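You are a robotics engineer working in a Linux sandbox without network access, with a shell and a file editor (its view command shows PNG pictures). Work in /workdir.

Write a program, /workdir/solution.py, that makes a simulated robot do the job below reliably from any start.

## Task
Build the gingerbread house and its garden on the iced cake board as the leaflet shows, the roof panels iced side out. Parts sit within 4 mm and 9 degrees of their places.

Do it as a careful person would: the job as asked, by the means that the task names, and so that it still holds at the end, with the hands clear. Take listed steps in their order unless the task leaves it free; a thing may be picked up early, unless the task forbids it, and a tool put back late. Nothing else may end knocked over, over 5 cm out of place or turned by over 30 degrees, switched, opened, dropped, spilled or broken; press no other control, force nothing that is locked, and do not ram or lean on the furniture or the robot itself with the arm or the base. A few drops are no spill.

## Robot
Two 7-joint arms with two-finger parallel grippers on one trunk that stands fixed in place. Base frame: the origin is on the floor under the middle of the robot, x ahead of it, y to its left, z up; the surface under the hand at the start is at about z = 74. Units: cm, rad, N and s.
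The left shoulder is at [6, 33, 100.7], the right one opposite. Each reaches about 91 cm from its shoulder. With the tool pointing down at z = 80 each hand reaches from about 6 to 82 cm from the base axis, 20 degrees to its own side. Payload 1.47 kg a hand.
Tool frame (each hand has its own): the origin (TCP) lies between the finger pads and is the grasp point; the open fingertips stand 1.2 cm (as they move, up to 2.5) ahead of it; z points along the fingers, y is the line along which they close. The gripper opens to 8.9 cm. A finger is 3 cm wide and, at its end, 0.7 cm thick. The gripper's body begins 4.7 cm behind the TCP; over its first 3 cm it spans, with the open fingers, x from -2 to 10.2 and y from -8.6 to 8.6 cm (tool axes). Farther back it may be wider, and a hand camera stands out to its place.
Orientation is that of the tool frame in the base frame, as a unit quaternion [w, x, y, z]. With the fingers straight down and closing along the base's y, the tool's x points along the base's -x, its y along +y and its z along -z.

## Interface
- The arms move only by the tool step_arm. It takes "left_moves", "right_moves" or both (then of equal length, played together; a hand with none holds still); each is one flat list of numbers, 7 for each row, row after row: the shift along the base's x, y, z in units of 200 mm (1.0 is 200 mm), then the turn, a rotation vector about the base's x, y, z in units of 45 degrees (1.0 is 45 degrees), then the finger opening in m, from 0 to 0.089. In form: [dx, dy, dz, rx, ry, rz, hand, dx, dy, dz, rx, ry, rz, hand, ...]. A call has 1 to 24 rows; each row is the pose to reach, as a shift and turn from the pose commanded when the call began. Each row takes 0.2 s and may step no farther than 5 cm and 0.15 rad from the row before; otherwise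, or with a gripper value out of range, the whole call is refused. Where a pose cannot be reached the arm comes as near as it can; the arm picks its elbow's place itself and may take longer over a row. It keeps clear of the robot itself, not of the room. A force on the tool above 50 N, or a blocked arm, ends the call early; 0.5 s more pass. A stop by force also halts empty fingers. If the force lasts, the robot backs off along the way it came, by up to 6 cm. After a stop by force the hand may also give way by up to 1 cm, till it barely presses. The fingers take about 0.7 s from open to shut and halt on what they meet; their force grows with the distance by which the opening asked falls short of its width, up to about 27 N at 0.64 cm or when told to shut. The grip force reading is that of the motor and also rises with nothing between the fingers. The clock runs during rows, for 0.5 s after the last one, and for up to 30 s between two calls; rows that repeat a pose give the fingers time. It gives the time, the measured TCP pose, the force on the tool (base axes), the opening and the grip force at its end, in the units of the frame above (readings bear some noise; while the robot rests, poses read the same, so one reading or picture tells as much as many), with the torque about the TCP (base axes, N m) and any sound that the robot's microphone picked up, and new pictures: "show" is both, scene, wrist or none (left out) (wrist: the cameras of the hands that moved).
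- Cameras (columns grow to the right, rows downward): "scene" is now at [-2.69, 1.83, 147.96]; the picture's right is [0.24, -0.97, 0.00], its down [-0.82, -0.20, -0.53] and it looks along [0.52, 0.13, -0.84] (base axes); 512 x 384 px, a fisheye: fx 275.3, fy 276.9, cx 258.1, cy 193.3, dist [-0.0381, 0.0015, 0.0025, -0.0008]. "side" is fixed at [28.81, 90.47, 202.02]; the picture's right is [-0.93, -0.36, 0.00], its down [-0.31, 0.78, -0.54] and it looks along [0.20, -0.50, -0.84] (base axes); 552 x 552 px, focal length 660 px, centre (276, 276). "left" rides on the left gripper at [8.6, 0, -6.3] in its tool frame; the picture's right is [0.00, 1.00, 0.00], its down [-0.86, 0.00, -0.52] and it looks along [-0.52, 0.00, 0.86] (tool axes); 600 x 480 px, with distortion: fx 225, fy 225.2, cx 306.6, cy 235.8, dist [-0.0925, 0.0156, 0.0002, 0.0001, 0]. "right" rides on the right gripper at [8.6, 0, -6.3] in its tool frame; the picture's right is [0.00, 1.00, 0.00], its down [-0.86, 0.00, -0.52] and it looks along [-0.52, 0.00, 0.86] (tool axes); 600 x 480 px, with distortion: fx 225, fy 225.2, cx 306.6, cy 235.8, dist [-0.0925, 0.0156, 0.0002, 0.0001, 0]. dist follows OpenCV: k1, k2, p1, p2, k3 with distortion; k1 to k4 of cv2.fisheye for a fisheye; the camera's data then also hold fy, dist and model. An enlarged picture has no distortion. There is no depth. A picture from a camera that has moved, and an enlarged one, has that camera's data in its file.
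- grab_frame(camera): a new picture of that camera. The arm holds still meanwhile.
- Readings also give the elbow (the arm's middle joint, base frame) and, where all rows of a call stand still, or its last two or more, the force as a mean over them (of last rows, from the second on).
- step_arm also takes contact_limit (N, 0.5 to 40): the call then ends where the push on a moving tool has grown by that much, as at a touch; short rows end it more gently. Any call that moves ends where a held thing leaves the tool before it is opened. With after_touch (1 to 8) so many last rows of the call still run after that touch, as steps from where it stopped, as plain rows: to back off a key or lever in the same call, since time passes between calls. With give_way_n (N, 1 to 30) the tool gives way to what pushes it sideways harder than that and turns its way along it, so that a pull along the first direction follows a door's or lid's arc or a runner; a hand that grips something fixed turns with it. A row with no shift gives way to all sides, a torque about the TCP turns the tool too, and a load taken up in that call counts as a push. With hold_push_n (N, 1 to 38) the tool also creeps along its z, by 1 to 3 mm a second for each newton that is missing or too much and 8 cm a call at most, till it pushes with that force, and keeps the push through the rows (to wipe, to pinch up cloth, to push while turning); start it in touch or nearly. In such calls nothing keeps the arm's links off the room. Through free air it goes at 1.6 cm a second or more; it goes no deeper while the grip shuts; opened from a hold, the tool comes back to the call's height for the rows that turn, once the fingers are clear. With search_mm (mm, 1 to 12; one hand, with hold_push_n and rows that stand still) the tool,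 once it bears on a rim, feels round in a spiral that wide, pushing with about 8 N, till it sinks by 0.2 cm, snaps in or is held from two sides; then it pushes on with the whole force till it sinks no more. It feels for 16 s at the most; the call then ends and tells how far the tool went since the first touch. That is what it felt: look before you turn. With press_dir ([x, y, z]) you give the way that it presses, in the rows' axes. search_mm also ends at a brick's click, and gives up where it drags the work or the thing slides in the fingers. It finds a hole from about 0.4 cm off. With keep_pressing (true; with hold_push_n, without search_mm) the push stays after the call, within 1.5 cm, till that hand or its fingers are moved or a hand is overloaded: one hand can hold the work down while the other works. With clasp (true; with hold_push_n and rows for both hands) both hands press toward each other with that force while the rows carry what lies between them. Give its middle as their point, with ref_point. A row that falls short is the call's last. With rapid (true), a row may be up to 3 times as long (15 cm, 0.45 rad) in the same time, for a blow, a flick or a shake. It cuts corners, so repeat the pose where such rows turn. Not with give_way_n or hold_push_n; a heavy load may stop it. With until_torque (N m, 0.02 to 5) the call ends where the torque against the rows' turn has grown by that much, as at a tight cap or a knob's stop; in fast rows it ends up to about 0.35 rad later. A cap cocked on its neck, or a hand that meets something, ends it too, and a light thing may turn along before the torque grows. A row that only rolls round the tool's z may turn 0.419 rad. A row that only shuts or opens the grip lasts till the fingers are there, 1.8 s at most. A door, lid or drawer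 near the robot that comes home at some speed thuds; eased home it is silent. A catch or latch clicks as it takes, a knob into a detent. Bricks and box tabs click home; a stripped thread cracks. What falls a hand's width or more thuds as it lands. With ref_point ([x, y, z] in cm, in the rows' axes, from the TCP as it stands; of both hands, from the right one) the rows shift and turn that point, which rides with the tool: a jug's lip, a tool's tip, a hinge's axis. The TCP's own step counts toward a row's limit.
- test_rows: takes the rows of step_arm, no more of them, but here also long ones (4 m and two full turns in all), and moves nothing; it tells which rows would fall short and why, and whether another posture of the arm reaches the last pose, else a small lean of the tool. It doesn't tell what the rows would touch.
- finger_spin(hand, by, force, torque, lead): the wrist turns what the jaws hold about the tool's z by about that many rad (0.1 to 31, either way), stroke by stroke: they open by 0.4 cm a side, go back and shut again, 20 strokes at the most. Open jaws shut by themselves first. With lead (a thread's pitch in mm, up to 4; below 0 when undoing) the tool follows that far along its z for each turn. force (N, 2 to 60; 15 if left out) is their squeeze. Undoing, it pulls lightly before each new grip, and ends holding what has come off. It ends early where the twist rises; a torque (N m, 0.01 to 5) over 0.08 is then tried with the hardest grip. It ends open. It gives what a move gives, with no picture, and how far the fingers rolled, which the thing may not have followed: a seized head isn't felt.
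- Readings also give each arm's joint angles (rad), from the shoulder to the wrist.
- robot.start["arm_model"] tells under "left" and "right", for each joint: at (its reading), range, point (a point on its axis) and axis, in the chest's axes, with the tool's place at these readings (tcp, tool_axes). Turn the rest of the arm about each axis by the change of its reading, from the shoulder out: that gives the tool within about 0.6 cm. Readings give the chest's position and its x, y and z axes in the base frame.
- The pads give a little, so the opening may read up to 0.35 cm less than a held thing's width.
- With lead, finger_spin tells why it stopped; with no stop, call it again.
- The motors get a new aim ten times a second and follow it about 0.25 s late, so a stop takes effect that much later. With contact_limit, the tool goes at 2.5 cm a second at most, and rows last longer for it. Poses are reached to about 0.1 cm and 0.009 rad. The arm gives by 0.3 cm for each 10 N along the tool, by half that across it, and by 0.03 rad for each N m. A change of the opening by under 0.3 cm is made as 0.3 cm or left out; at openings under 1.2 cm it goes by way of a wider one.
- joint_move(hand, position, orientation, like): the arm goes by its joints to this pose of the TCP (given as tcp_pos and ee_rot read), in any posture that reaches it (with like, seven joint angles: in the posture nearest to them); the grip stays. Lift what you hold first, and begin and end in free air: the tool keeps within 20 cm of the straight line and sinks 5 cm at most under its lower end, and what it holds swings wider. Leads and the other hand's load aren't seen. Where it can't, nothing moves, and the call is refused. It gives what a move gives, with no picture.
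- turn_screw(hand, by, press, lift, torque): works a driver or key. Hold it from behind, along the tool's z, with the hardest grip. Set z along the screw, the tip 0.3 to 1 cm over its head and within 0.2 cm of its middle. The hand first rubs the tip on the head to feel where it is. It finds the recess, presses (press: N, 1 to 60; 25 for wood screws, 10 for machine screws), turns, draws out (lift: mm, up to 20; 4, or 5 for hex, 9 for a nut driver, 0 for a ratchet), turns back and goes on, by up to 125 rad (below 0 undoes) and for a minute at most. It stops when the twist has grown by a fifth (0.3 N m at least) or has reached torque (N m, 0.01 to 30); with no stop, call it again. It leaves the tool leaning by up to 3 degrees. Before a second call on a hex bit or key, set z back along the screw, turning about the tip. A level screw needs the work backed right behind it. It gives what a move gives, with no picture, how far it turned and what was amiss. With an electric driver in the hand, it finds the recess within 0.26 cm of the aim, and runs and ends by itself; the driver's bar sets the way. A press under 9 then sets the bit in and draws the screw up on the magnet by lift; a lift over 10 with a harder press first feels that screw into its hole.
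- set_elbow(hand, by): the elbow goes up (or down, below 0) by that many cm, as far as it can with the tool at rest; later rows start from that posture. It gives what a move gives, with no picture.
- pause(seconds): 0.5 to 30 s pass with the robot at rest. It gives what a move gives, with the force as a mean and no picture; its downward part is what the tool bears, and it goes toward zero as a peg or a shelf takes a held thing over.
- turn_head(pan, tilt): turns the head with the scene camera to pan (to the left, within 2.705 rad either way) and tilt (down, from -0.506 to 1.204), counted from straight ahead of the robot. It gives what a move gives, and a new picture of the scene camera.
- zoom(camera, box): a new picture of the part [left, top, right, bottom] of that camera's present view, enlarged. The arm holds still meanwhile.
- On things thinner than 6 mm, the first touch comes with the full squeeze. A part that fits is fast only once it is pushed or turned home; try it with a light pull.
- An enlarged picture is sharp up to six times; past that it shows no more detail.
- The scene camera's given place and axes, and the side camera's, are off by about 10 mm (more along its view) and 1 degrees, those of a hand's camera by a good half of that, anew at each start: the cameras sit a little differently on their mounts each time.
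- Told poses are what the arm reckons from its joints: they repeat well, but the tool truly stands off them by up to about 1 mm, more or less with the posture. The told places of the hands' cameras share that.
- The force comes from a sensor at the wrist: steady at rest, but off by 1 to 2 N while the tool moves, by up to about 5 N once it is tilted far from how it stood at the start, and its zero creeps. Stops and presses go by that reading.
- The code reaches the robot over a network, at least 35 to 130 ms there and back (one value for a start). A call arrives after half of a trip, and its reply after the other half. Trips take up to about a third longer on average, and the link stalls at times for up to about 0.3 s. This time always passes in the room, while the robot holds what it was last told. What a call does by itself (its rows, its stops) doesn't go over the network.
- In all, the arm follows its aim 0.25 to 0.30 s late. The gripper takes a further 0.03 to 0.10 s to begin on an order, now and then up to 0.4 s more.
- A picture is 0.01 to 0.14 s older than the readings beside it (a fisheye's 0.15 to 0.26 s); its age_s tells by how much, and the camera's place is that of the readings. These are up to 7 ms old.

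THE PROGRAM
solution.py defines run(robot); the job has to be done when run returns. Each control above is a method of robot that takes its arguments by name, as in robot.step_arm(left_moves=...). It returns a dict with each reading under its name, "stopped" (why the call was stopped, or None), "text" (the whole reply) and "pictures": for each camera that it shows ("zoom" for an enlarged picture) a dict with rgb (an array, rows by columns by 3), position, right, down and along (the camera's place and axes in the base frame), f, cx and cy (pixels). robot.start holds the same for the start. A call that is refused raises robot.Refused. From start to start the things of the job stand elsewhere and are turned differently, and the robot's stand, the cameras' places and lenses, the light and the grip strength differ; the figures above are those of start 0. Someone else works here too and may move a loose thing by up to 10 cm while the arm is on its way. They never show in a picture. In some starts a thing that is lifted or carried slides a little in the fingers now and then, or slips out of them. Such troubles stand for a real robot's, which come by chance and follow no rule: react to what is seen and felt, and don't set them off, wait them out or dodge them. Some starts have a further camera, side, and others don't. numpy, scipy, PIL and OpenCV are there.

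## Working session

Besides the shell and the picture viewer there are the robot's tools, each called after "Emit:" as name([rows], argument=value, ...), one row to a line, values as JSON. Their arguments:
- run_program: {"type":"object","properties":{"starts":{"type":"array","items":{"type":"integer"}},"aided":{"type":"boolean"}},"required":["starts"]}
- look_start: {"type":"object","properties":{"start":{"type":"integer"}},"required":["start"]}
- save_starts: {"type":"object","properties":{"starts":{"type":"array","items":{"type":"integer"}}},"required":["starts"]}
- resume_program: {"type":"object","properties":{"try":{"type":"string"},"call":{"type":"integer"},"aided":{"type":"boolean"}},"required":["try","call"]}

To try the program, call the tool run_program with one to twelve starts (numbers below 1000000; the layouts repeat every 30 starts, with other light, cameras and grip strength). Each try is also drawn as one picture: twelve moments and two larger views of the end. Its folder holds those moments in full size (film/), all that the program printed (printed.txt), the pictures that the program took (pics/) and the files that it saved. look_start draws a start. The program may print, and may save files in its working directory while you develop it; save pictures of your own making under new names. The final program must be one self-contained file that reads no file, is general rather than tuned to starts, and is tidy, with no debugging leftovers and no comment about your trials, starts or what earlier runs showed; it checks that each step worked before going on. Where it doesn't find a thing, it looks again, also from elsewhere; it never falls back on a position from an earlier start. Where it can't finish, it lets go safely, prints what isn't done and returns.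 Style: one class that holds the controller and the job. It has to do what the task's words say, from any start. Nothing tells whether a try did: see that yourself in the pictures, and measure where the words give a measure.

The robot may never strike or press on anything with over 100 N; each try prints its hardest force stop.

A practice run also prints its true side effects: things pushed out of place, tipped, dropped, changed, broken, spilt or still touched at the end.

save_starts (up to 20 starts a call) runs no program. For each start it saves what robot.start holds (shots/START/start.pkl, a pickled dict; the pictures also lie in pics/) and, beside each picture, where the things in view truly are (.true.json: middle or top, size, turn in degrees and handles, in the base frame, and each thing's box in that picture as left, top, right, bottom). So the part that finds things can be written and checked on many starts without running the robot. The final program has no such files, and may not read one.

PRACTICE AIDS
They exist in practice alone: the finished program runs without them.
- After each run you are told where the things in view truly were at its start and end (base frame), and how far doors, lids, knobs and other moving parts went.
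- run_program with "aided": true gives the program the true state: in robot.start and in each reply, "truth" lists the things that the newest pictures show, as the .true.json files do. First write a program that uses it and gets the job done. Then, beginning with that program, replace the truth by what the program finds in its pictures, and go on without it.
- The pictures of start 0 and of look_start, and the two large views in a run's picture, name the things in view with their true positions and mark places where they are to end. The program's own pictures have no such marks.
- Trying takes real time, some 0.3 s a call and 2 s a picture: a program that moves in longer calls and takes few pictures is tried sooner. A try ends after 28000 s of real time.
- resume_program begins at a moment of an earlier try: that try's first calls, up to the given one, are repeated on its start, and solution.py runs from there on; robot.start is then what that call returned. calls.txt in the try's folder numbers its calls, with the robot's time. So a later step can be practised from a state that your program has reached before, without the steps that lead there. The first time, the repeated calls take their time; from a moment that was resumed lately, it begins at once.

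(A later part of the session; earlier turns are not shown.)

```bash
cd /workdir/runs; grep 'text' 016_start0/log.txt | cut -c1-200; echo; sed -n '/surveyed/,$p' 016_start4/log.txt | grep -v '^ *\(File\|~\|\^\)' | grep -v stopped | cut -c1-150 | sed 's/reach [0-9.]* support//' | head -40;  echo; sed -n '/surveyed/,$p' 016_start6/log.txt | tail -n +13| grep -v '^ *\(File\|~\|\^\)' | grep -v 'fit board\|fit house\|servo' | cut -c1-150| sed 's/reach [0-9.]* support//; s/the force on the tool changed.*//'
```

```text
   #44 text: right hand out of reach, approached as far as the arm can: row 9 (row 9: the arm would meet the other arm; short by 0.7 cm and 0.035 rad)
   #47 text: right hand out of reach, approached as far as the arm can: row 21 (row 21: the arm would meet the other arm; short by 2.5 cm and 0.035 rad)

== #47 t=155 cpu=55 real=244 surveyed
slide board [-19.5  -1.5   0. ]
   fit board v[51]  0.99 moved [-0.01  0.05 -0.06  0.07 -0.14  0.01]  true-belief [ 0.01 -0.04  0.02] yaw 0.2 tilt 0
   fit board v[60]  0.98 moved [ 0.02 -0.02 -0.07  0.08 -0.1  -0.24]  true-belief [0.06 0.02 0.03] yaw 0.3 tilt 0
[47.08 -1.85 73.93] ypr [-86.28  -0.1    0.08]
== #60 t=191 cpu=60 real=285 slid
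   fit house rack v[63]  0.78 moved [ 0.01 -0.06 -0.02 -0.13  0.06 -0.1 ]  
   fit wall v[63]  0.97 moved [-0.01  0.01 -0.    0.09 -0.   -0.07]  true-belief [-0.1  -0.09 -0.01] yaw 0.0 tilt 0
   servo 1x [-0.05  0.   -0.06 -0.25 -0.07 -0.28]
== #67 t=211 cpu=61 real=306 took wall
   fit wall v[71]  0.90 moved [ 0.09  0.04 -0.    0.01  0.   -0.04]  true-belief [-0.21 -0.12  0.  ] yaw 0.3 tilt 0
   fit board v[72]  0.93 moved [ 0.16 -0.01  0.08 -0.05  0.05  0.02]  true-belief [-0.1   0.02 -0.12] yaw 0.3 tilt 0
   servo 4x [-0.02 -0.05  0.03  0.16  0.17 -0.01]
   sank 0 0 [ 0.09  0.03 -0.52 -0.18  0.16 -0.12] [-0.3, 0.6, 1.7] true-belief [-0.22 -0.04 -0.01] yaw 0.1 tilt 0
   servo 4x [ 0.01 -0.01  0.01 -0.4  -0.19  0.22]
   sank 0 1 [ 0.02  0.09 -0.49  0.16  0.28 -0.01] [0.0, 0.2, 0.4] true-belief [-0.19 -0.09  0.02] yaw 0.3 tilt 0
   servo 3x [ 0.01  0.03 -0.    0.17 -0.18 -0.01]
   sank 0 -1 [ 0.02 -0.03 -0.51  0.27  0.4  -0.12] [0.4, 0.2, 0.8] true-belief [-0.18 -0.07  0.  ] yaw 0.1 tilt 0
   servo 4x [ 0.02 -0.01 -0.04 -0.17 -0.19 -0.12]
   sank 1 0 [-0.14 -0.02 -0.43 -0.06 -0.07  0.34] [-0.3, 0.3, 0.0] true-belief [-0.26 -0.01 -0.02] yaw 0.6 tilt 0
   servo 3x [ 0.02  0.01  0.02 -0.06 -0.07  0.22]
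   sank -1 0 [ 0.1   0.03 -0.53 -0.07  0.16  0.22] [0.1, 0.4, 1.0] true-belief [-0.21 -0.04 -0.02] yaw 0.5 tilt 0
   servo 2x [ 0.03 -0.02 -0.   -0.06  0.05  0.22]
   sank 1 1 [-0.03  0.09 -0.53 -0.06  0.05 -0.12] [-0.6, 0.3, 0.6] true-belief [-0.14 -0.01 -0.02] yaw 0.1 tilt 0
   servo 3x [ 0.01  0.02  0.03 -0.06 -0.07  0.22]
   sank -1 -1 [ 0.1   0.01 -0.49  0.04  0.51  0.34] [-0.4, 0.3, 0.6] true-belief [-0.2  -0.12  0.02] yaw 0.6 tilt 0
   servo 4x [ 0.03  0.04 -0.06  0.06 -0.29 -0.01]
   sank 1 -1 [-0.13 -0.08 -0.39 -0.4  -0.08 -0.01] [-2.6, 0.6, 1.3] true-belief [-0.16 -0.07  0.02] yaw 0.3 tilt 0
   servo 4x [-0.04 -0.02 -0.01 -0.05 -0.41 -0.47]
   sank -1 1 [ 0.07  0.15 -0.54 -0.06  0.05  0.11] [-0.1, 0.2, 0.6] true-belief [-0.24 -0.06 -0.03] yaw 0.4 tilt 0
Traceback (most recent call last):
<run_path>.Trouble: the wall does not go into its place

== #130 t=301 cpu=64 real=436 end

slide house rack [-13.5  -1.5   0. ]
[60.9  36.57 73.95] ypr [-92.41   0.1    0.08]
== #85 t=255 cpu=68 real=359 slid
slide garden rack [-6.  0.  0.]
   fit garden rack v[88]  0.72 moved [ 0.03 -0.01 -0.14  0.06  0.1   0.06]  
   fit garden rack v[96]  0.67 moved [-0.03 -0.05 -0.22  0.08  0.15  0.13]  
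[ 59.35 -30.3   73.78] ypr [-99.16   0.15   0.08]
== #96 t=281 cpu=70 real=390 slid
   fit wall v[100]  0.82 moved [-0.06 -0.    0.   -0.34 -0.01  0.06]  true-belief [-0.1   0.05  0.09] yaw -0.6 tilt 0
== #104 t=302 cpu=72 real=412 took wall
   fit wall v[107]  0.75 moved [-0.42  0.01 -0.   -0.01 -0.   -0.01]  true-belief [ 0.37 -0.06 -0.66] yaw -0.4 tilt 0
   #110 stopped: stopped in row 13 (left hand): 
   stood at 0.7000002416996551 true-belief [-0.13 -0.05 -0.7 ] yaw -0.4 tilt 0
   fit wall v[113]  0.99 moved [ 0.   -0.06 -0.    0.21 -0.   -0.04]  true-belief [-0.1   0.06  0.  ] yaw -0.3 tilt 0
   fit wall v[119]  0.74 moved [-0.4   0.   -0.    0.01 -0.    0.  ]  true-belief [ 0.4   0.03 -0.56] yaw -0.2 tilt 0
   #122 stopped: stopped in row 13 (left hand): 
   stood at 0.5800158566864724 true-belief [-0.07 -0.07 -0.58] yaw -0.2 tilt 0
   fit wall v[125]  0.99 moved [ 0.01 -0.14 -0.    0.08 -0.    0.17]  true-belief [-0.1   0.03  0.  ] yaw -0.4 tilt 0
   fit wall v[132]  0.94 moved [-0.08 -0.02 -0.    0.11 -0.   -0.02]  true-belief [-0.01  0.02 -0.01] yaw -0.4 tilt 0
   sank 0 0 [-0.03 -0.04  0.1  -0.09 -0.08 -0.31] [0.6, 2.9, 1.1] true-belief [ 0.03  0.03 -0.01] yaw 0.2 tilt 0
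   fit wall v[143]  0.97 moved [-0.06  0.02 -0.25  0.46 -0.83  0.19]  true-belief [0.08 0.04 0.14] yaw 0.4 tilt 0
== #143 t=381 cpu=78 real=513 put wall
   fit wall v[145]  0.93 moved [-0.01 -0.01 -0.    0.09 -0.    0.08]  true-belief [0.02 0.07 0.07] yaw -0.6 tilt 0
== #149 t=395 cpu=80 real=531 took wall
   fit wall v[152]  0.93 moved [-0.02 -0.01 -0.    0.04 -0.   -0.  ]  true-belief [ 0.03  0.01 -0.06] yaw 0.2 tilt 0
   sank 0 0 [-0.03 -0.02  0.11  0.07  0.03  0.21] [0.4, 0.4, -0.2] true-belief [ 0.05 -0.01 -0.02] yaw -0.2 tilt 0
   fit wall v[161]  1.00 moved [-0.03  0.01 -0.26  0.68 -0.77  0.02]  true-belief [0.09 0.02 0.14] yaw -0.5 tilt 0
== #161 t=416 cpu=82 real=564 put wall
   fit gable v[163]  0.90 moved [-0.01  0.    0.   -0.22 -0.   -0.03]  true-belief [0.03 0.01 0.06] yaw -0.6 tilt 0
== #167 t=431 cpu=84 real=582 took gable
   fit gable v[170]  0.94 moved [-0.1  -0.   -0.    0.12  0.    0.04]  true-belief [-0.01 -0.01  0.01] yaw -0.3 tilt 0
   sank 0 0 [ 0.06 -0.    0.07  0.06 -0.07 -0.06] [-0.1, 0.3, -0.1] true-belief [ 0.03  0.01 -0.03] yaw -0.6 tilt 0
   fit gable v[184]  0.93 moved [ 0.04 -0.07 -0.13 -0.06 -0.84 -0.27]  true-belief [0.02 0.04 0.03] yaw -0.3 tilt 0
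== #184 t=468 cpu=86 real=634 put gable
   fit gable v[187]  1.00 moved [ 0.01  0.01  0.   -0.23 -0.   -0.13]  true-belief [-0.04  0.02  0.1 ] yaw -0.5 tilt 0
== #191 t=485 cpu=88 real=651 took gable
   fit gable v[194]  0.94 moved [-0.1   0.01 -0.   -0.04 -0.   -0.01]  true-belief [0.01 0.06 0.  ] yaw -0.5 tilt 0
   sank 0 0 [ 0.02 -0.    0.08 -0.03 -0.02 -0.03] [0.0, 0.2, -0.3] true-belief [-0.   -0.02 -0.01] yaw 0.5 tilt 0
   fit gable v[208]  0.96 moved [ 0.01  0.09 -0.12 -0.03  0.6   0.18]  true-belief [-0.09  0.    0.03] yaw 0.3 tilt 0
== #208 t=521 cpu=91 real=716 put gable
   fit roof panel v[211]  0.92 moved [ 0.05 -0.01  0.    0.    0.   -0.14]  true-belief [-0.03  0.01  0.17] yaw -0.4 tilt 0
== #216 t=539 cpu=92 real=738 took roof panel
   fit roof panel v[220]  0.79 moved [ 0.36 -0.03 -0.   -0.05 -0.    0.04]  true-belief [-0.42  0.03  0.02] yaw 0.3 tilt 34
   #224 stopped: stopped in row 17 (left hand): 
   stood at -0.019913529289695475 true-belief [-0.07  0.01  0.02] yaw -0.0 tilt 0
   fit roof panel v[227]  0.98 moved [-0.2   0.11 -0.   -0.01  0.    0.4 ]  true-belief [ 0.09 -0.02  0.  ] yaw -0.1 tilt 0
   fit roof panel v[237]  0.60 moved [ 0.29  0.03  0.    0.02 -0.   -0.04]  true-belief [-0.21 -0.02 -0.05] yaw -0.4 tilt 34
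   #241 stopped: stopped in row 12 (left hand): 
   stood at 0.7599298132410155 true-belief [ 0.1   0.02 -0.76] yaw -0.4 tilt 0
   fit roof panel v[244]  0.99 moved [ 0.    0.1  -0.    0.02 -0.    0.12]  true-belief [ 0.1  -0.09  0.  ] yaw -0.5 tilt 0
   fit roof panel v[251]  0.79 moved [ 0.52 -0.03 -0.   -0.03 -0.    0.05]  true-belief [-0.48  0.02  0.04] yaw 0.5 tilt 34
   #256 stopped: stopped in row 4 (left hand): 
   stood at -0.010055338373248901 true-belief [ 0.06 -0.    0.01] yaw 0.5 tilt 0
   fit roof panel v[259]  0.98 moved [-0.04  0.13 -0.   -0.03 -0.    0.23]  true-belief [ 0.03 -0.03  0.  ] yaw 0.3 tilt 0
   fit roof panel v[266]  0.58 moved [ 0.3   0.04  0.    0.05 -0.   -0.04]  true-belief [-0.19  0.01 -0.03] yaw 0.4 tilt 34
   #271 stopped: stopped in row 3 (left hand): 
   stood at 0.020109092870512768 true-belief [ 0.08  0.01 -0.02] yaw 0.3 tilt 0
   fit roof panel v[274]  0.99 moved [ 0.03  0.09 -0.   -0.01 -0.    0.16]  true-belief [ 0.07 -0.08  0.  ] yaw 0.2 tilt 0
   fit roof panel v[281]  0.80 moved [ 0.58 -0.04 -0.   -0.05  0.    0.05]  true-belief [-0.4   0.09 -0.  ] yaw 0.4 tilt 34
   #285 stopped: stopped in row 17 (left hand): 
   stood at 0.030137339055627876 true-belief [ 0.15  0.04 -0.03] yaw 0.5 tilt 0
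   fit roof panel v[288]  0.98 moved [-0.05  0.08 -0.   -0.02  0.    0.18]  true-belief [ 0.15 -0.08  0.  ] yaw 0.3 tilt 0
   fit roof panel v[295]  0.63 moved [ 0.45 -0.01  0.    0.18  0.   -0.13]  true-belief [-0.47  0.05  0.06] yaw -0.1 tilt 34
   #300 stopped: stopped in row 3 (left hand): 
   stood at -0.03991630213648989 true-belief [0.05 0.1  0.04] yaw -0.2 tilt 0
   fit roof panel v[303]  0.98 moved [-0.14  0.12 -0.   -0.09  0.    0.15]  true-belief [ 0.14 -0.13  0.  ] yaw -0.4 tilt 0
   fit roof panel v[310]  0.80 moved [ 0.58 -0.03 -0.   -0.04 -0.    0.05]  true-belief [-0.42  0.08  0.05] yaw 0.5 tilt 34
   #314 stopped: stopped in row 17 (left hand): 
   stood at 0.010149685075788284 true-belief [ 0.19  0.05 -0.01] yaw 0.5 tilt 0
   fit roof panel v[317]  0.95 moved [ 0.02  0.09 -0.   -0.12  0.    0.24]  true-belief [ 0.08 -0.09  0.  ] yaw 0.3 tilt 0
   fit roof panel v[324]  0.60 moved [ 0.27  0.03  0.    0.03 -0.   -0.03]  true-belief [-0.2   0.02 -0.  ] yaw 0.4 tilt 34
   #329 stopped: stopped in row 3 (left hand): 
   stood at 0.01981225624626859 true-belief [ 0.04  0.05 -0.02] yaw -0.4 tilt 0
   fit roof panel v[332]  0.97 moved [-0.05  0.09 -0.   -0.16  0.   -0.08]  true-belief [ 0.05 -0.1   0.  ] yaw -0.6 tilt 0
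   fit roof panel v[339]  0.80 moved [ 0.55 -0.04 -0.   -0.05 -0.    0.01]  true-belief [-0.43  0.01  0.02] yaw 0.5 tilt 34
   #344 stopped: stopped in row 3 (left hand): 
   stood at -0.019856694830480137 true-belief [0.11 0.05 0.02] yaw 0.5 tilt 0
   fit roof panel v[347]  0.93 moved [ 0.02  0.11 -0.   -0.16  0.    0.23]  true-belief [ 0.08 -0.12  0.  ] yaw 0.3 tilt 0
   fit roof panel v[354]  0.58 moved [ 0.27  0.03  0.    0.03 -0.   -0.03]  true-belief [-0.2  -0.09  0.01] yaw 0.3 tilt 34
   #358 stopped: stopped in row 17 (left hand): 
   stood at -6.126192610622638e-05 true-belief [0.06 0.03 0.  ] yaw 0.2 tilt 0
   fit roof panel v[361]  0.99 moved [-0.1   0.07 -0.   -0.07  0.    0.12]  true-belief [ 0.09 -0.08  0.  ] yaw 0.2 tilt 0
   fit roof panel v[368]  0.80 moved [ 0.51 -0.03 -0.   -0.04 -0.    0.07]  true-belief [-0.37  0.08  0.02] yaw -0.2 tilt 34
   #372 stopped: stopped in row 17 (left hand): 
   stood at 0.019860353918332407 true-belief [ 0.09  0.01 -0.02] yaw -0.1 tilt 0
   fit roof panel v[375]  0.98 moved [-0.05  0.04 -0.   -0.03  0.   -0.09]  true-belief [ 0.05 -0.04  0.  ] yaw -0.1 tilt 0
   fit roof panel v[382]  0.39 moved [ 0.22  0.01 -0.   -0.35 -0.    0.01]  true-belief [-0.16 -0.03 -0.67] yaw -0.6 tilt 34
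   #386 stopped: stopped in row 13 (left hand): 
   stood at 0.7396652209006618 true-belief [ 0.08  0.08 -0.74] yaw 0.3 tilt 0
   fit roof panel v[389]  0.98 moved [ 0.02  0.16 -0.   -0.17  0.    0.3 ]  true-belief [ 0.08 -0.06  0.  ] yaw 0.2 tilt 0
   fit roof panel v[396]  0.58 moved [ 0.28  0.03  0.    0.08 -0.   -0.03]  true-belief [-0.26  0.04 -0.03] yaw 0.4 tilt 34
   #401 stopped: stopped in row 3 (left hand): 
   stood at 0.009713398694543685 true-belief [ 0.09  0.04 -0.01] yaw 0.5 tilt 0
   fit roof panel v[404]  0.98 moved [-0.04  0.11 -0.    0.01  0.    0.09]  true-belief [ 0.14 -0.1   0.  ] yaw 0.3 tilt 0
   fit roof panel v[411]  0.67 moved [ 0.17  0.06 -0.    0.01 -0.   -0.05]  true-belief [-0.04 -0.07  0.03] yaw 0.7 tilt 34
   sank 0 0 [-0.02 -0.05  0.06 -0.1  -0.12  0.21] [-1.1, 1.7, -0.2] true-belief [-0.07 -0.02 -0.  ] yaw 0.6 tilt 34
   fit roof panel v[422]  0.50 moved [ 0.07 -0.05 -0.   -0.68 -0.33 -0.84]  true-belief [-0.04  0.13 -0.05] yaw 0.9 tilt 45
== #422 t=975 cpu=122 real=1423 put roof panel
   fit roof panel v[424]  1.00 moved [-0.08 -0.01  0.    0.07 -0.02  0.16]  true-belief [0.04 0.01 0.17] yaw -0.6 tilt 0
== #428 t=990 cpu=123 real=1440 took roof panel
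   fit roof panel v[431]  0.76 moved [-0.52  0.04  0.    0.08 -0.    0.04]  true-belief [ 0.55 -0.06 -0.05] yaw -0.7 tilt 34
   #434 stopped: stopped in row 17 (left hand): 
   stood at 0.01999388061300067 true-belief [-0.06 -0.05 -0.02] yaw 0.5 tilt 0
   fit roof panel v[437]  0.98 moved [ 0.08 -0.11 -0.    0.09  0.    0.02]  true-belief [-0.08  0.11  0.  ] yaw 0.3 tilt 0
   fit roof panel v[443]  0.53 moved [-0.14 -0.06 -0.    0.04  0.   -0.06]  true-belief [ 0.14  0.02 -0.02] yaw -0.4 tilt 34
   sank 0 0 [-0.04 -0.13  0.05 -0.23  0.29 -0.21] [0.9, -0.7, 1.2] true-belief [ 0.18  0.08 -0.01] yaw 0.2 tilt 34
   fit roof panel v[454]  0.52 moved [ 0.09  0.08 -0.05 -0.67 -0.45 -0.17]  true-belief [0.05 0.01 0.09] yaw 0.3 tilt 45
== #454 t=1044 cpu=128 real=1525 put roof panel
   fit candy stick v[457]  0.68 moved [ 0.18 -0.02 -0.    0.    0.05 -0.09]  true-belief [ 0.06 -0.01  0.19] yaw -0.4 tilt 11
== #461 t=1061 cpu=129 real=1541 took candy stick
   fit candy stick v[464]  0.49 moved [ 0.03  0.01  0.    0.01  0.   -0.06]  true-belief [ 0.01 -0.05  0.22] yaw 0.3 tilt 11
Traceback (most recent call last):
AttributeError: 'types.SimpleNamespace' object has no attribute 'foot'

== #464 t=1069 cpu=131 real=1554 end
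```

```bash
cd /workdir; ls; ls src dev; wc -l src/*.py dev/*.py; ls runs
```

```text
dev
pics
runs
shots
solution.py
src
start0
dev:
_all.py
base.py
board.pkl
build.py
cal0.py
eng.py
fit0.pkl
fit1.pkl
fit2.pkl
fit3.pkl
fit4.pkl
fit5.pkl
fit6.pkl
fit7.pkl
fit8.pkl
fit9.pkl
fitboard.py
geo.py
he0.pkl
mont.py
off.py
outl.py
p1.py
p2.py
p3.py
p4.py
p5.py
p6.py
p7.py
p8.py
s1.py
s2.py
s3.py
t1.py
t2.py
t3.py
t4.py
t5.py
t6.py
t7.py
t8.py
t9.py
top.py
w0.pkl
w1.pkl
w2.pkl
w3.pkl
w4.pkl
w5.pkl
w6.pkl
w7.pkl
w8.pkl
w9.pkl

src:
a_geometry.py
b_models.py
c_vision.py
d_head.py
e_move.py
f_see.py
g_ready.py
h_layout.py
j_panels.py
z_dev.py
   115 src/a_geometry.py
   157 src/b_models.py
   126 src/c_vision.py
    92 src/d_head.py
   178 src/e_move.py
   268 src/f_see.py
    61 src/g_ready.py
   114 src/h_layout.py
   144 src/j_panels.py
    73 src/z_dev.py
  1273 dev/_all.py
    57 dev/base.py
     7 dev/build.py
    13 dev/cal0.py
   120 dev/eng.py
    45 dev/fitboard.py
    27 dev/geo.py
    16 dev/mont.py
    15 dev/off.py
    24 dev/outl.py
     8 dev/p1.py
    38 dev/p2.py
     8 dev/p3.py
    19 dev/p4.py
    24 dev/p5.py
    38 dev/p6.py
    17 dev/p7.py
    50 dev/p8.py
     5 dev/s1.py
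    16 dev/s2.py
    14 dev/s3.py
    19 dev/t1.py
    38 dev/t2.py
    19 dev/t3.py
    24 dev/t4.py
    22 dev/t5.py
    20 dev/t6.py
    20 dev/t7.py
     8 dev/t8.py
    43 dev/t9.py
    18 dev/top.py
  3393 total
002_start0
003_start0
004_start0
005_start1
005_start2
005_start3
005_start5
005_start6
005_start8
006_start0
007_start0
008_start0
009_start0
010_start0
010_start30
010_start60
011_start0
011_start1
011_start2
011_start3
011_start4
011_start5
011_start6
011_start7
011_start8
011_start9
012_start0
012_start8
013_start0
013_start6
014_start6
015_start6
016_start0
016_start4
016_start6
```

```bash
cd /workdir; cat src/a_geometry.py src/b_models.py
```

```text
"""Builds the gingerbread house and its garden on the iced cake board.

Lengths are in cm and angles in degrees. A pose is a 4 x 4 matrix. A panel's own frame has its
origin in the middle of its lower edge, x along that edge, y through the panel and z up.
"""
import functools
import itertools
from types import SimpleNamespace as Record

import cv2
import numpy as np
from numpy.linalg import inv, norm
from scipy.spatial.transform import Rotation


# ---------------------------------------------------------------- geometry

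def frame(x=0.0, y=0.0, z=0.0, yaw=0.0, pitch=0.0, roll=0.0):
    pose = np.eye(4)
    pose[:3, :3] = Rotation.from_euler("ZYX", [yaw, pitch, roll], degrees=True).as_matrix()
    pose[:3, 3] = x, y, z
    return pose


def nudge(six):
    """The pose of a shift and a rotation vector."""
    pose = np.eye(4)
    pose[:3, :3] = Rotation.from_rotvec(six[3:], degrees=True).as_matrix()
    pose[:3, 3] = six[:3]
    return pose


def six_of(pose):
    return np.r_[pose[:3, 3], Rotation.from_matrix(pose[:3, :3]).as_rotvec(degrees=True)]


def apply(pose, points):
    return np.asarray(points, float) @ pose[:3, :3].T + pose[:3, 3]


def shifted(pose, shift):
    """The pose after a shift in the base frame; many shifts give many poses."""
    moved = np.tile(pose, np.shape(shift)[:-1] + (1, 1))
    moved[..., :3, 3] += shift
    return moved


def raised(pose, height):
    return shifted(pose, (0, 0, height))


def unit(vector):
    return np.asarray(vector, float) / np.maximum(norm(vector, axis=-1, keepdims=True), 1e-9)


def dot(a, b):
    return np.sum(a * b, axis=-1)


def heading(vector):
    return np.degrees(np.arctan2(vector[1], vector[0]))


def angle_between(a, b):
    return np.degrees(np.arctan2(norm(np.cross(a, b)), np.dot(a, b)))


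def wrap(angle):
    return (angle + 180) % 360 - 180


def hand_pose(x, y, z, turn=0.0, lean=0.0, roll=0.0):
    """Fingers down. Turn 0 has the camera towards -x; a lean below 0 lifts the camera."""
    return frame(x, y, z, turn, -lean, roll) @ np.diag([-1.0, 1.0, -1.0, 1.0])


def prism(outline, depth, pose=np.eye(4)):
    """An outline in x and z, drawn out along y."""
    flat = np.array(outline, float)
    if np.sum(flat[:, 0] * np.roll(flat[:, 1], -1) - flat[:, 1] * np.roll(flat[:, 0], -1)) < 0:
        flat = flat[::-1]
    n = len(flat)
    verts = np.vstack([np.insert(flat, 1, y, axis=1) for y in (-depth / 2, depth / 2)])
    faces = [list(range(n)), list(range(2 * n - 1, n - 1, -1))]
    faces += [[(i + 1) % n, i, i + n, (i + 1) % n + n] for i in range(n)]
    return apply(pose, verts), faces


def lathe(profile, pose=np.eye(4), n=16, hollow=False):
    """A profile of (radius, z), turned about z."""
    turn = np.arange(n) * 2 * np.pi / n
    verts = np.array([(r * np.cos(a), r * np.sin(a), z) for r, z in profile for a in turn])
    m = len(profile)
    faces = [[k * n + i, k * n + (i + 1) % n, (k + 1) % m * n + (i + 1) % n, (k + 1) % m * n + i]
             for k in range(m if hollow else m - 1) for i in range(n)]
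    if not hollow:
        faces += [list(range(n - 1, -1, -1)), list(range((m - 1) * n, m * n))]
    return apply(pose, verts), faces


def mesh(*solids):
    verts, faces = np.zeros((0, 3)), []
    for points, loops in solids:
        faces += [np.array(loop) + len(verts) for loop in loops]
        verts = np.vstack([verts, points])
    normals = np.array([unit(np.cross(verts[f], verts[np.roll(f, -1)]).sum(0)) for f in faces])
    owner = {(a, b): k for k, f in enumerate(faces) for a, b in zip(f, np.roll(f, -1))}
    edges = np.array([(a, b, k, owner[b, a]) for (a, b), k in owner.items()])
    return Record(verts=verts, faces=faces, normals=normals, edges=edges,
                  middles=np.array([verts[f].mean(0) for f in faces]))


def grid(*axes):
    return np.stack(np.meshgrid(*axes, indexing="ij"), -1).reshape(-1, len(axes)).astype(float)


# ---------------------------------------------------------------- what the things look like

TABLE = 74.0
ICING = 1.5     # the board's top, above the table
DECK = 1.0      # a rack's top, above the table
THICK = 0.7     # every panel

# Logarithms of red, green and blue, counted from those of the table.
COLOURS = {name: np.float32(logs) for name, logs in {
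    "table": (0.0, 0.0, 0.0), "icing": (0.4, 0.25, 0.1), "rail": (-0.25, -0.2, -0.15),
    "rack": (-0.32, -0.42, -0.48), "brown": (-0.3, -0.82, -1.25), "green": (-0.93, -0.64, -1.09),
    "red": (-0.05, -1.02, -1.05), "orange": (0.07, -0.53, -1.09), "yellow": (0.15, -0.15, -1.12),
    "purple": (-0.43, -1.0, -0.47)}.items()}


def block(x, y, z, pose=np.eye(4)):
    """A box between the given bounds."""
    outline = [(x[0], z[0]), (x[1], z[0]), (x[1], z[1]), (x[0], z[1])]
    return prism(outline, abs(y[1] - y[0]), pose @ frame(y=np.mean(y)))


def slot(pose, length, height, runs=None):
    """The rails round a panel's foot. runs gives length and middle of each piece of a broken side."""
    def rail(span, where):
        side = [(0.19, 0), (0.19, height - 0.06), (0.13, height)]
        return prism(side + [(-x, z) for x, z in side[::-1]], span, pose @ where)

    return ([rail(span, frame(x, s * 0.585, yaw=90)) for span, x in runs or [(length, 0)] for s in (-1, 1)]
            + [rail(1.5, frame(s * (length + 0.38) / 2)) for s in (-1, 1)])


def panel(colour, grip, entry, half):
    """A flat part, from the right half of its outline.

    grip is the height at which the TCP holds it, entry how far it sinks into its place.
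    """
    outline = half + [(-x, z) for x, z in half[::-1] if x > 0]
    return Record(bodies=[(mesh(prism(outline, THICK)), colour)], grip=grip, entry=entry, width=THICK,
                  foot=2 * max(x for x, z in half if z == 0))


def candy_stick():
    along = frame(pitch=90)
    bands = [lathe([(0.55, x - 0.42), (0.55, x + 0.42)], along) for x in np.arange(-3, 4) * 1.57]
    return Record(bodies=[(mesh(*bands), "red"), (mesh(lathe([(0.54, -5.5), (0.54, 5.5)], along)), "icing")],
                  grip=2.0, entry=0.6, width=1.1)


GUMDROP = [(0.9, 0.0), (0.9, 0.1), (0.78, 1.35), (0.62, 1.7), (0.36, 1.92), (0.05, 2.0)]
HEAD = [(1.03 * np.cos(a), 5.15 + 1.03 * np.sin(a)) for a in np.radians([-30, -5, 20, 45, 75])]
KINDS = {
    "wall": panel("brown", 5.7, 0.6, [(5, 0), (5, 6.4), (4.22, 6.4), (4.02, 6.2), (4.02, 3.18),
                                      (3.18, 3.18), (3.18, 6.2), (2.98, 6.4)]),
    "gable": panel("brown", 10.6, 6.4, [(3.88, 0), (4.08, 0.2), (4.08, 3.22), (4.92, 3.22), (4.92, 0.2), (5.12, 0),
                                        (6, 0), (6, 4.6), (7.2, 5.85), (6.65, 6.4), (6, 5.8), (0, 11.8)]),
    "roof panel": panel("brown", 8.3, 1.0, [(5.75, 0), (5.75, 8.4)]),
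    "candy stick": candy_stick(),
    "tree foot": panel("green", 4.6, 0.6, [(2.6, 0), (1.6, 2.6), (2, 2.6), (1.05, 4.95), (0.62, 4.95),
                                           (0.42, 4.75), (0.42, 2.4)]),
    "tree top": panel("green", 7.8, 5.0, [(0.42, 2.5), (0.42, 0.2), (0.62, 0), (2.6, 0), (1.6, 2.6), (2, 2.6),
                                          (1.15, 5), (1.5, 5), (0.12, 7.55)]),
    "fence": panel("brown", 3.9, 0.6, [(3.5, 0), (3.5, 2.5), (2.8, 3.3), (2.1, 2.5), (1.4, 3.3), (0.7, 2.5), (0, 3.3)]),
    "man": panel("brown", 5.6, 0.6, [(0, 1.55), (0.35, 0), (1.7, 0), (1.0, 2.95), (2.08, 2.9), (2.3, 3.4),
                                     (2.08, 3.95), (1.0, 4.27), (0.55, 4.3)] + HEAD),
    **{f"{colour} gumdrop": Record(bodies=[(mesh(lathe(GUMDROP, n=20)), colour)])
       for colour in ("yellow", "red", "purple", "orange")},
}


def on_board(x, y, yaw=0.0):
    return frame(x, y, ICING, yaw)


def on_rack(x, y):
    return frame(x, y, DECK)


def on_slope(side):
    """A roof panel's place: its lower edge in the gables' hooks, its iced side (-y) out."""
    return on_board(6 * side, 4.5, 90 * side) @ frame(z=5.8, roll=-45) @ frame(y=-THICK / 2)


# The leaflet's steps: kind of part, its rack, where it stands there, its place on the board.
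LEAFLET = [
    *[("wall", "house rack", on_rack(6.4 * s, -11.5), on_board(4.5 * s, 4.5, 90)) for s in (-1, 1)],
    *[("gable", "house rack", on_rack(0, y), on_board(0, to)) for y, to in ((6.5, 8.1), (12, 0.9))],
    *[("roof panel", "house rack", on_rack(0, y), on_slope(s)) for y, s in ((-5.5, -1), (0.3, 1))],
    ("candy stick", "house rack", frame(10.4, 3, DECK + 1.3, 90), frame(0, 4.5, ICING + 12.46, 90)),
    *[("tree foot", "garden rack", on_rack(5 * s, 6.5), on_board(11 * s, 4.5, 90)) for s in (-1, 1)],
    *[("tree top", "garden rack", on_rack(5 * s, 12), on_board(11 * s, 4.5)) for s in (-1, 1)],
    ("yellow gumdrop", None, None, on_board(-2.1, -4.3)),
    ("red gumdrop", None, None, on_board(2.1, -4.3)),
    ("purple gumdrop", None, None, on_board(-2.1, -8.9)),
    ("orange gumdrop", None, None, on_board(2.1, -8.9)),
    *[("fence", "garden rack", on_rack(5.5 * s, -4.5), on_board(9.2 * s, -9.2)) for s in (-1, 1)],
    *[("man", "garden rack", on_rack(5 * s, 1), on_board(7 * s, -4.5)) for s in (-1, 1)],
]


def board_bodies():
    ring = [(0.985, 0), (1.365, 0), (1.365, 0.21), (1.305, 0.27), (1.045, 0.27), (0.985, 0.21)]
    broken = {"wall": [(5.5, 0)], "tree foot": [(1.9, -1.7), (1.9, 1.7)]}
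    rails = []
    for kind, _, _, place in LEAFLET:
        if kind in ("wall", "tree foot", "fence", "man"):
            rails += slot(place, KINDS[kind].foot + 0.11, 0.58, broken.get(kind))
        elif "gumdrop" in kind:
            rails.append(lathe(ring, place, hollow=True))
    return [(mesh(block((-14.5, 14.5), (-11.2, 11.2), (0, ICING))), "icing"), (mesh(*rails), "rail")]


def rack_bodies(name):
    holders = [solid for kind, rack, home, _ in LEAFLET if rack == name and kind != "candy stick"
               for solid in slot(home, KINDS[kind].foot + 0.15, 0.95)]
    return [(mesh(block((-13, 13), (-15, 15), (DECK - 0.5, DECK))), "rack"), (mesh(*holders), "rack")]


def fingertip(gap):
    """How far the fingertips stand ahead of the TCP."""
    return np.interp(gap, (3.0, 5.0, 7.0, 8.9), (2.5, 2.3, 1.9, 1.2))


def hand_solids(gap):
    """The fingers, and all that is behind them, in the tool's frame."""
    a, tip = gap / 2, fingertip(gap)
    knuckle = 5.3 + 0.8 * a, np.interp(a, (0, 1.5, 2.5, 4.45), (-3.8, -4.6, -5.2, -7.0))
    link = [(a, tip - 3.8), (a + 1.6, tip - 4.1), knuckle, (5, knuckle[1] - 2.5), (a, -4.7)]
    fingers, rest = [], []
    for side in (frame(), frame(yaw=180)):
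        fingers += [block((-1.6, 1.6), (a, a + 0.68), (tip - 3.8, tip), side),
                    block((-1.0, 1.0), (a + 0.68, a + 1.3), (tip - 4.2, tip - 0.85), side)]
        rest.append(prism(link, 2.6, side @ frame(yaw=90)))
    rest += [prism([(-2.1, -4.6), (2.1, -4.6), (3.8, -16), (-3.8, -16)], 10.2),
             block((-5.5, -2.5), (-1.7, 1.7), (-11.9, -7.5))]
    return fingers, rest


CAMERA_BODY = [prism([(7.0, -7.7), (8.8, -6.0), (10.7, -8.5), (8.8, -9.7)], 4.0),
               prism([(3.4, -11.0), (7.6, -8.2), (8.4, -9.3), (3.4, -12.6)], 1.6)]


CAMERA = frame(8.6, 0, -6.3) @ frame(pitch=-31.14) @ frame(yaw=90)


def skin(shape, spacing=0.8):
    """Points along all edges of a shape."""
    ends = shape.verts[shape.edges[shape.edges[:, 0] < shape.edges[:, 1], :2]]
    points = np.vstack([np.linspace(a, b, int(norm(b - a) / spacing) + 2) for a, b in ends])
    return points[np.unique(np.rint(points * 4), axis=0, return_index=True)[1]]


@functools.cache
def hand_skin(gap):
    fingers, rest = hand_solids(gap)
    return skin(mesh(*fingers)), skin(mesh(*rest, *CAMERA_BODY))
```

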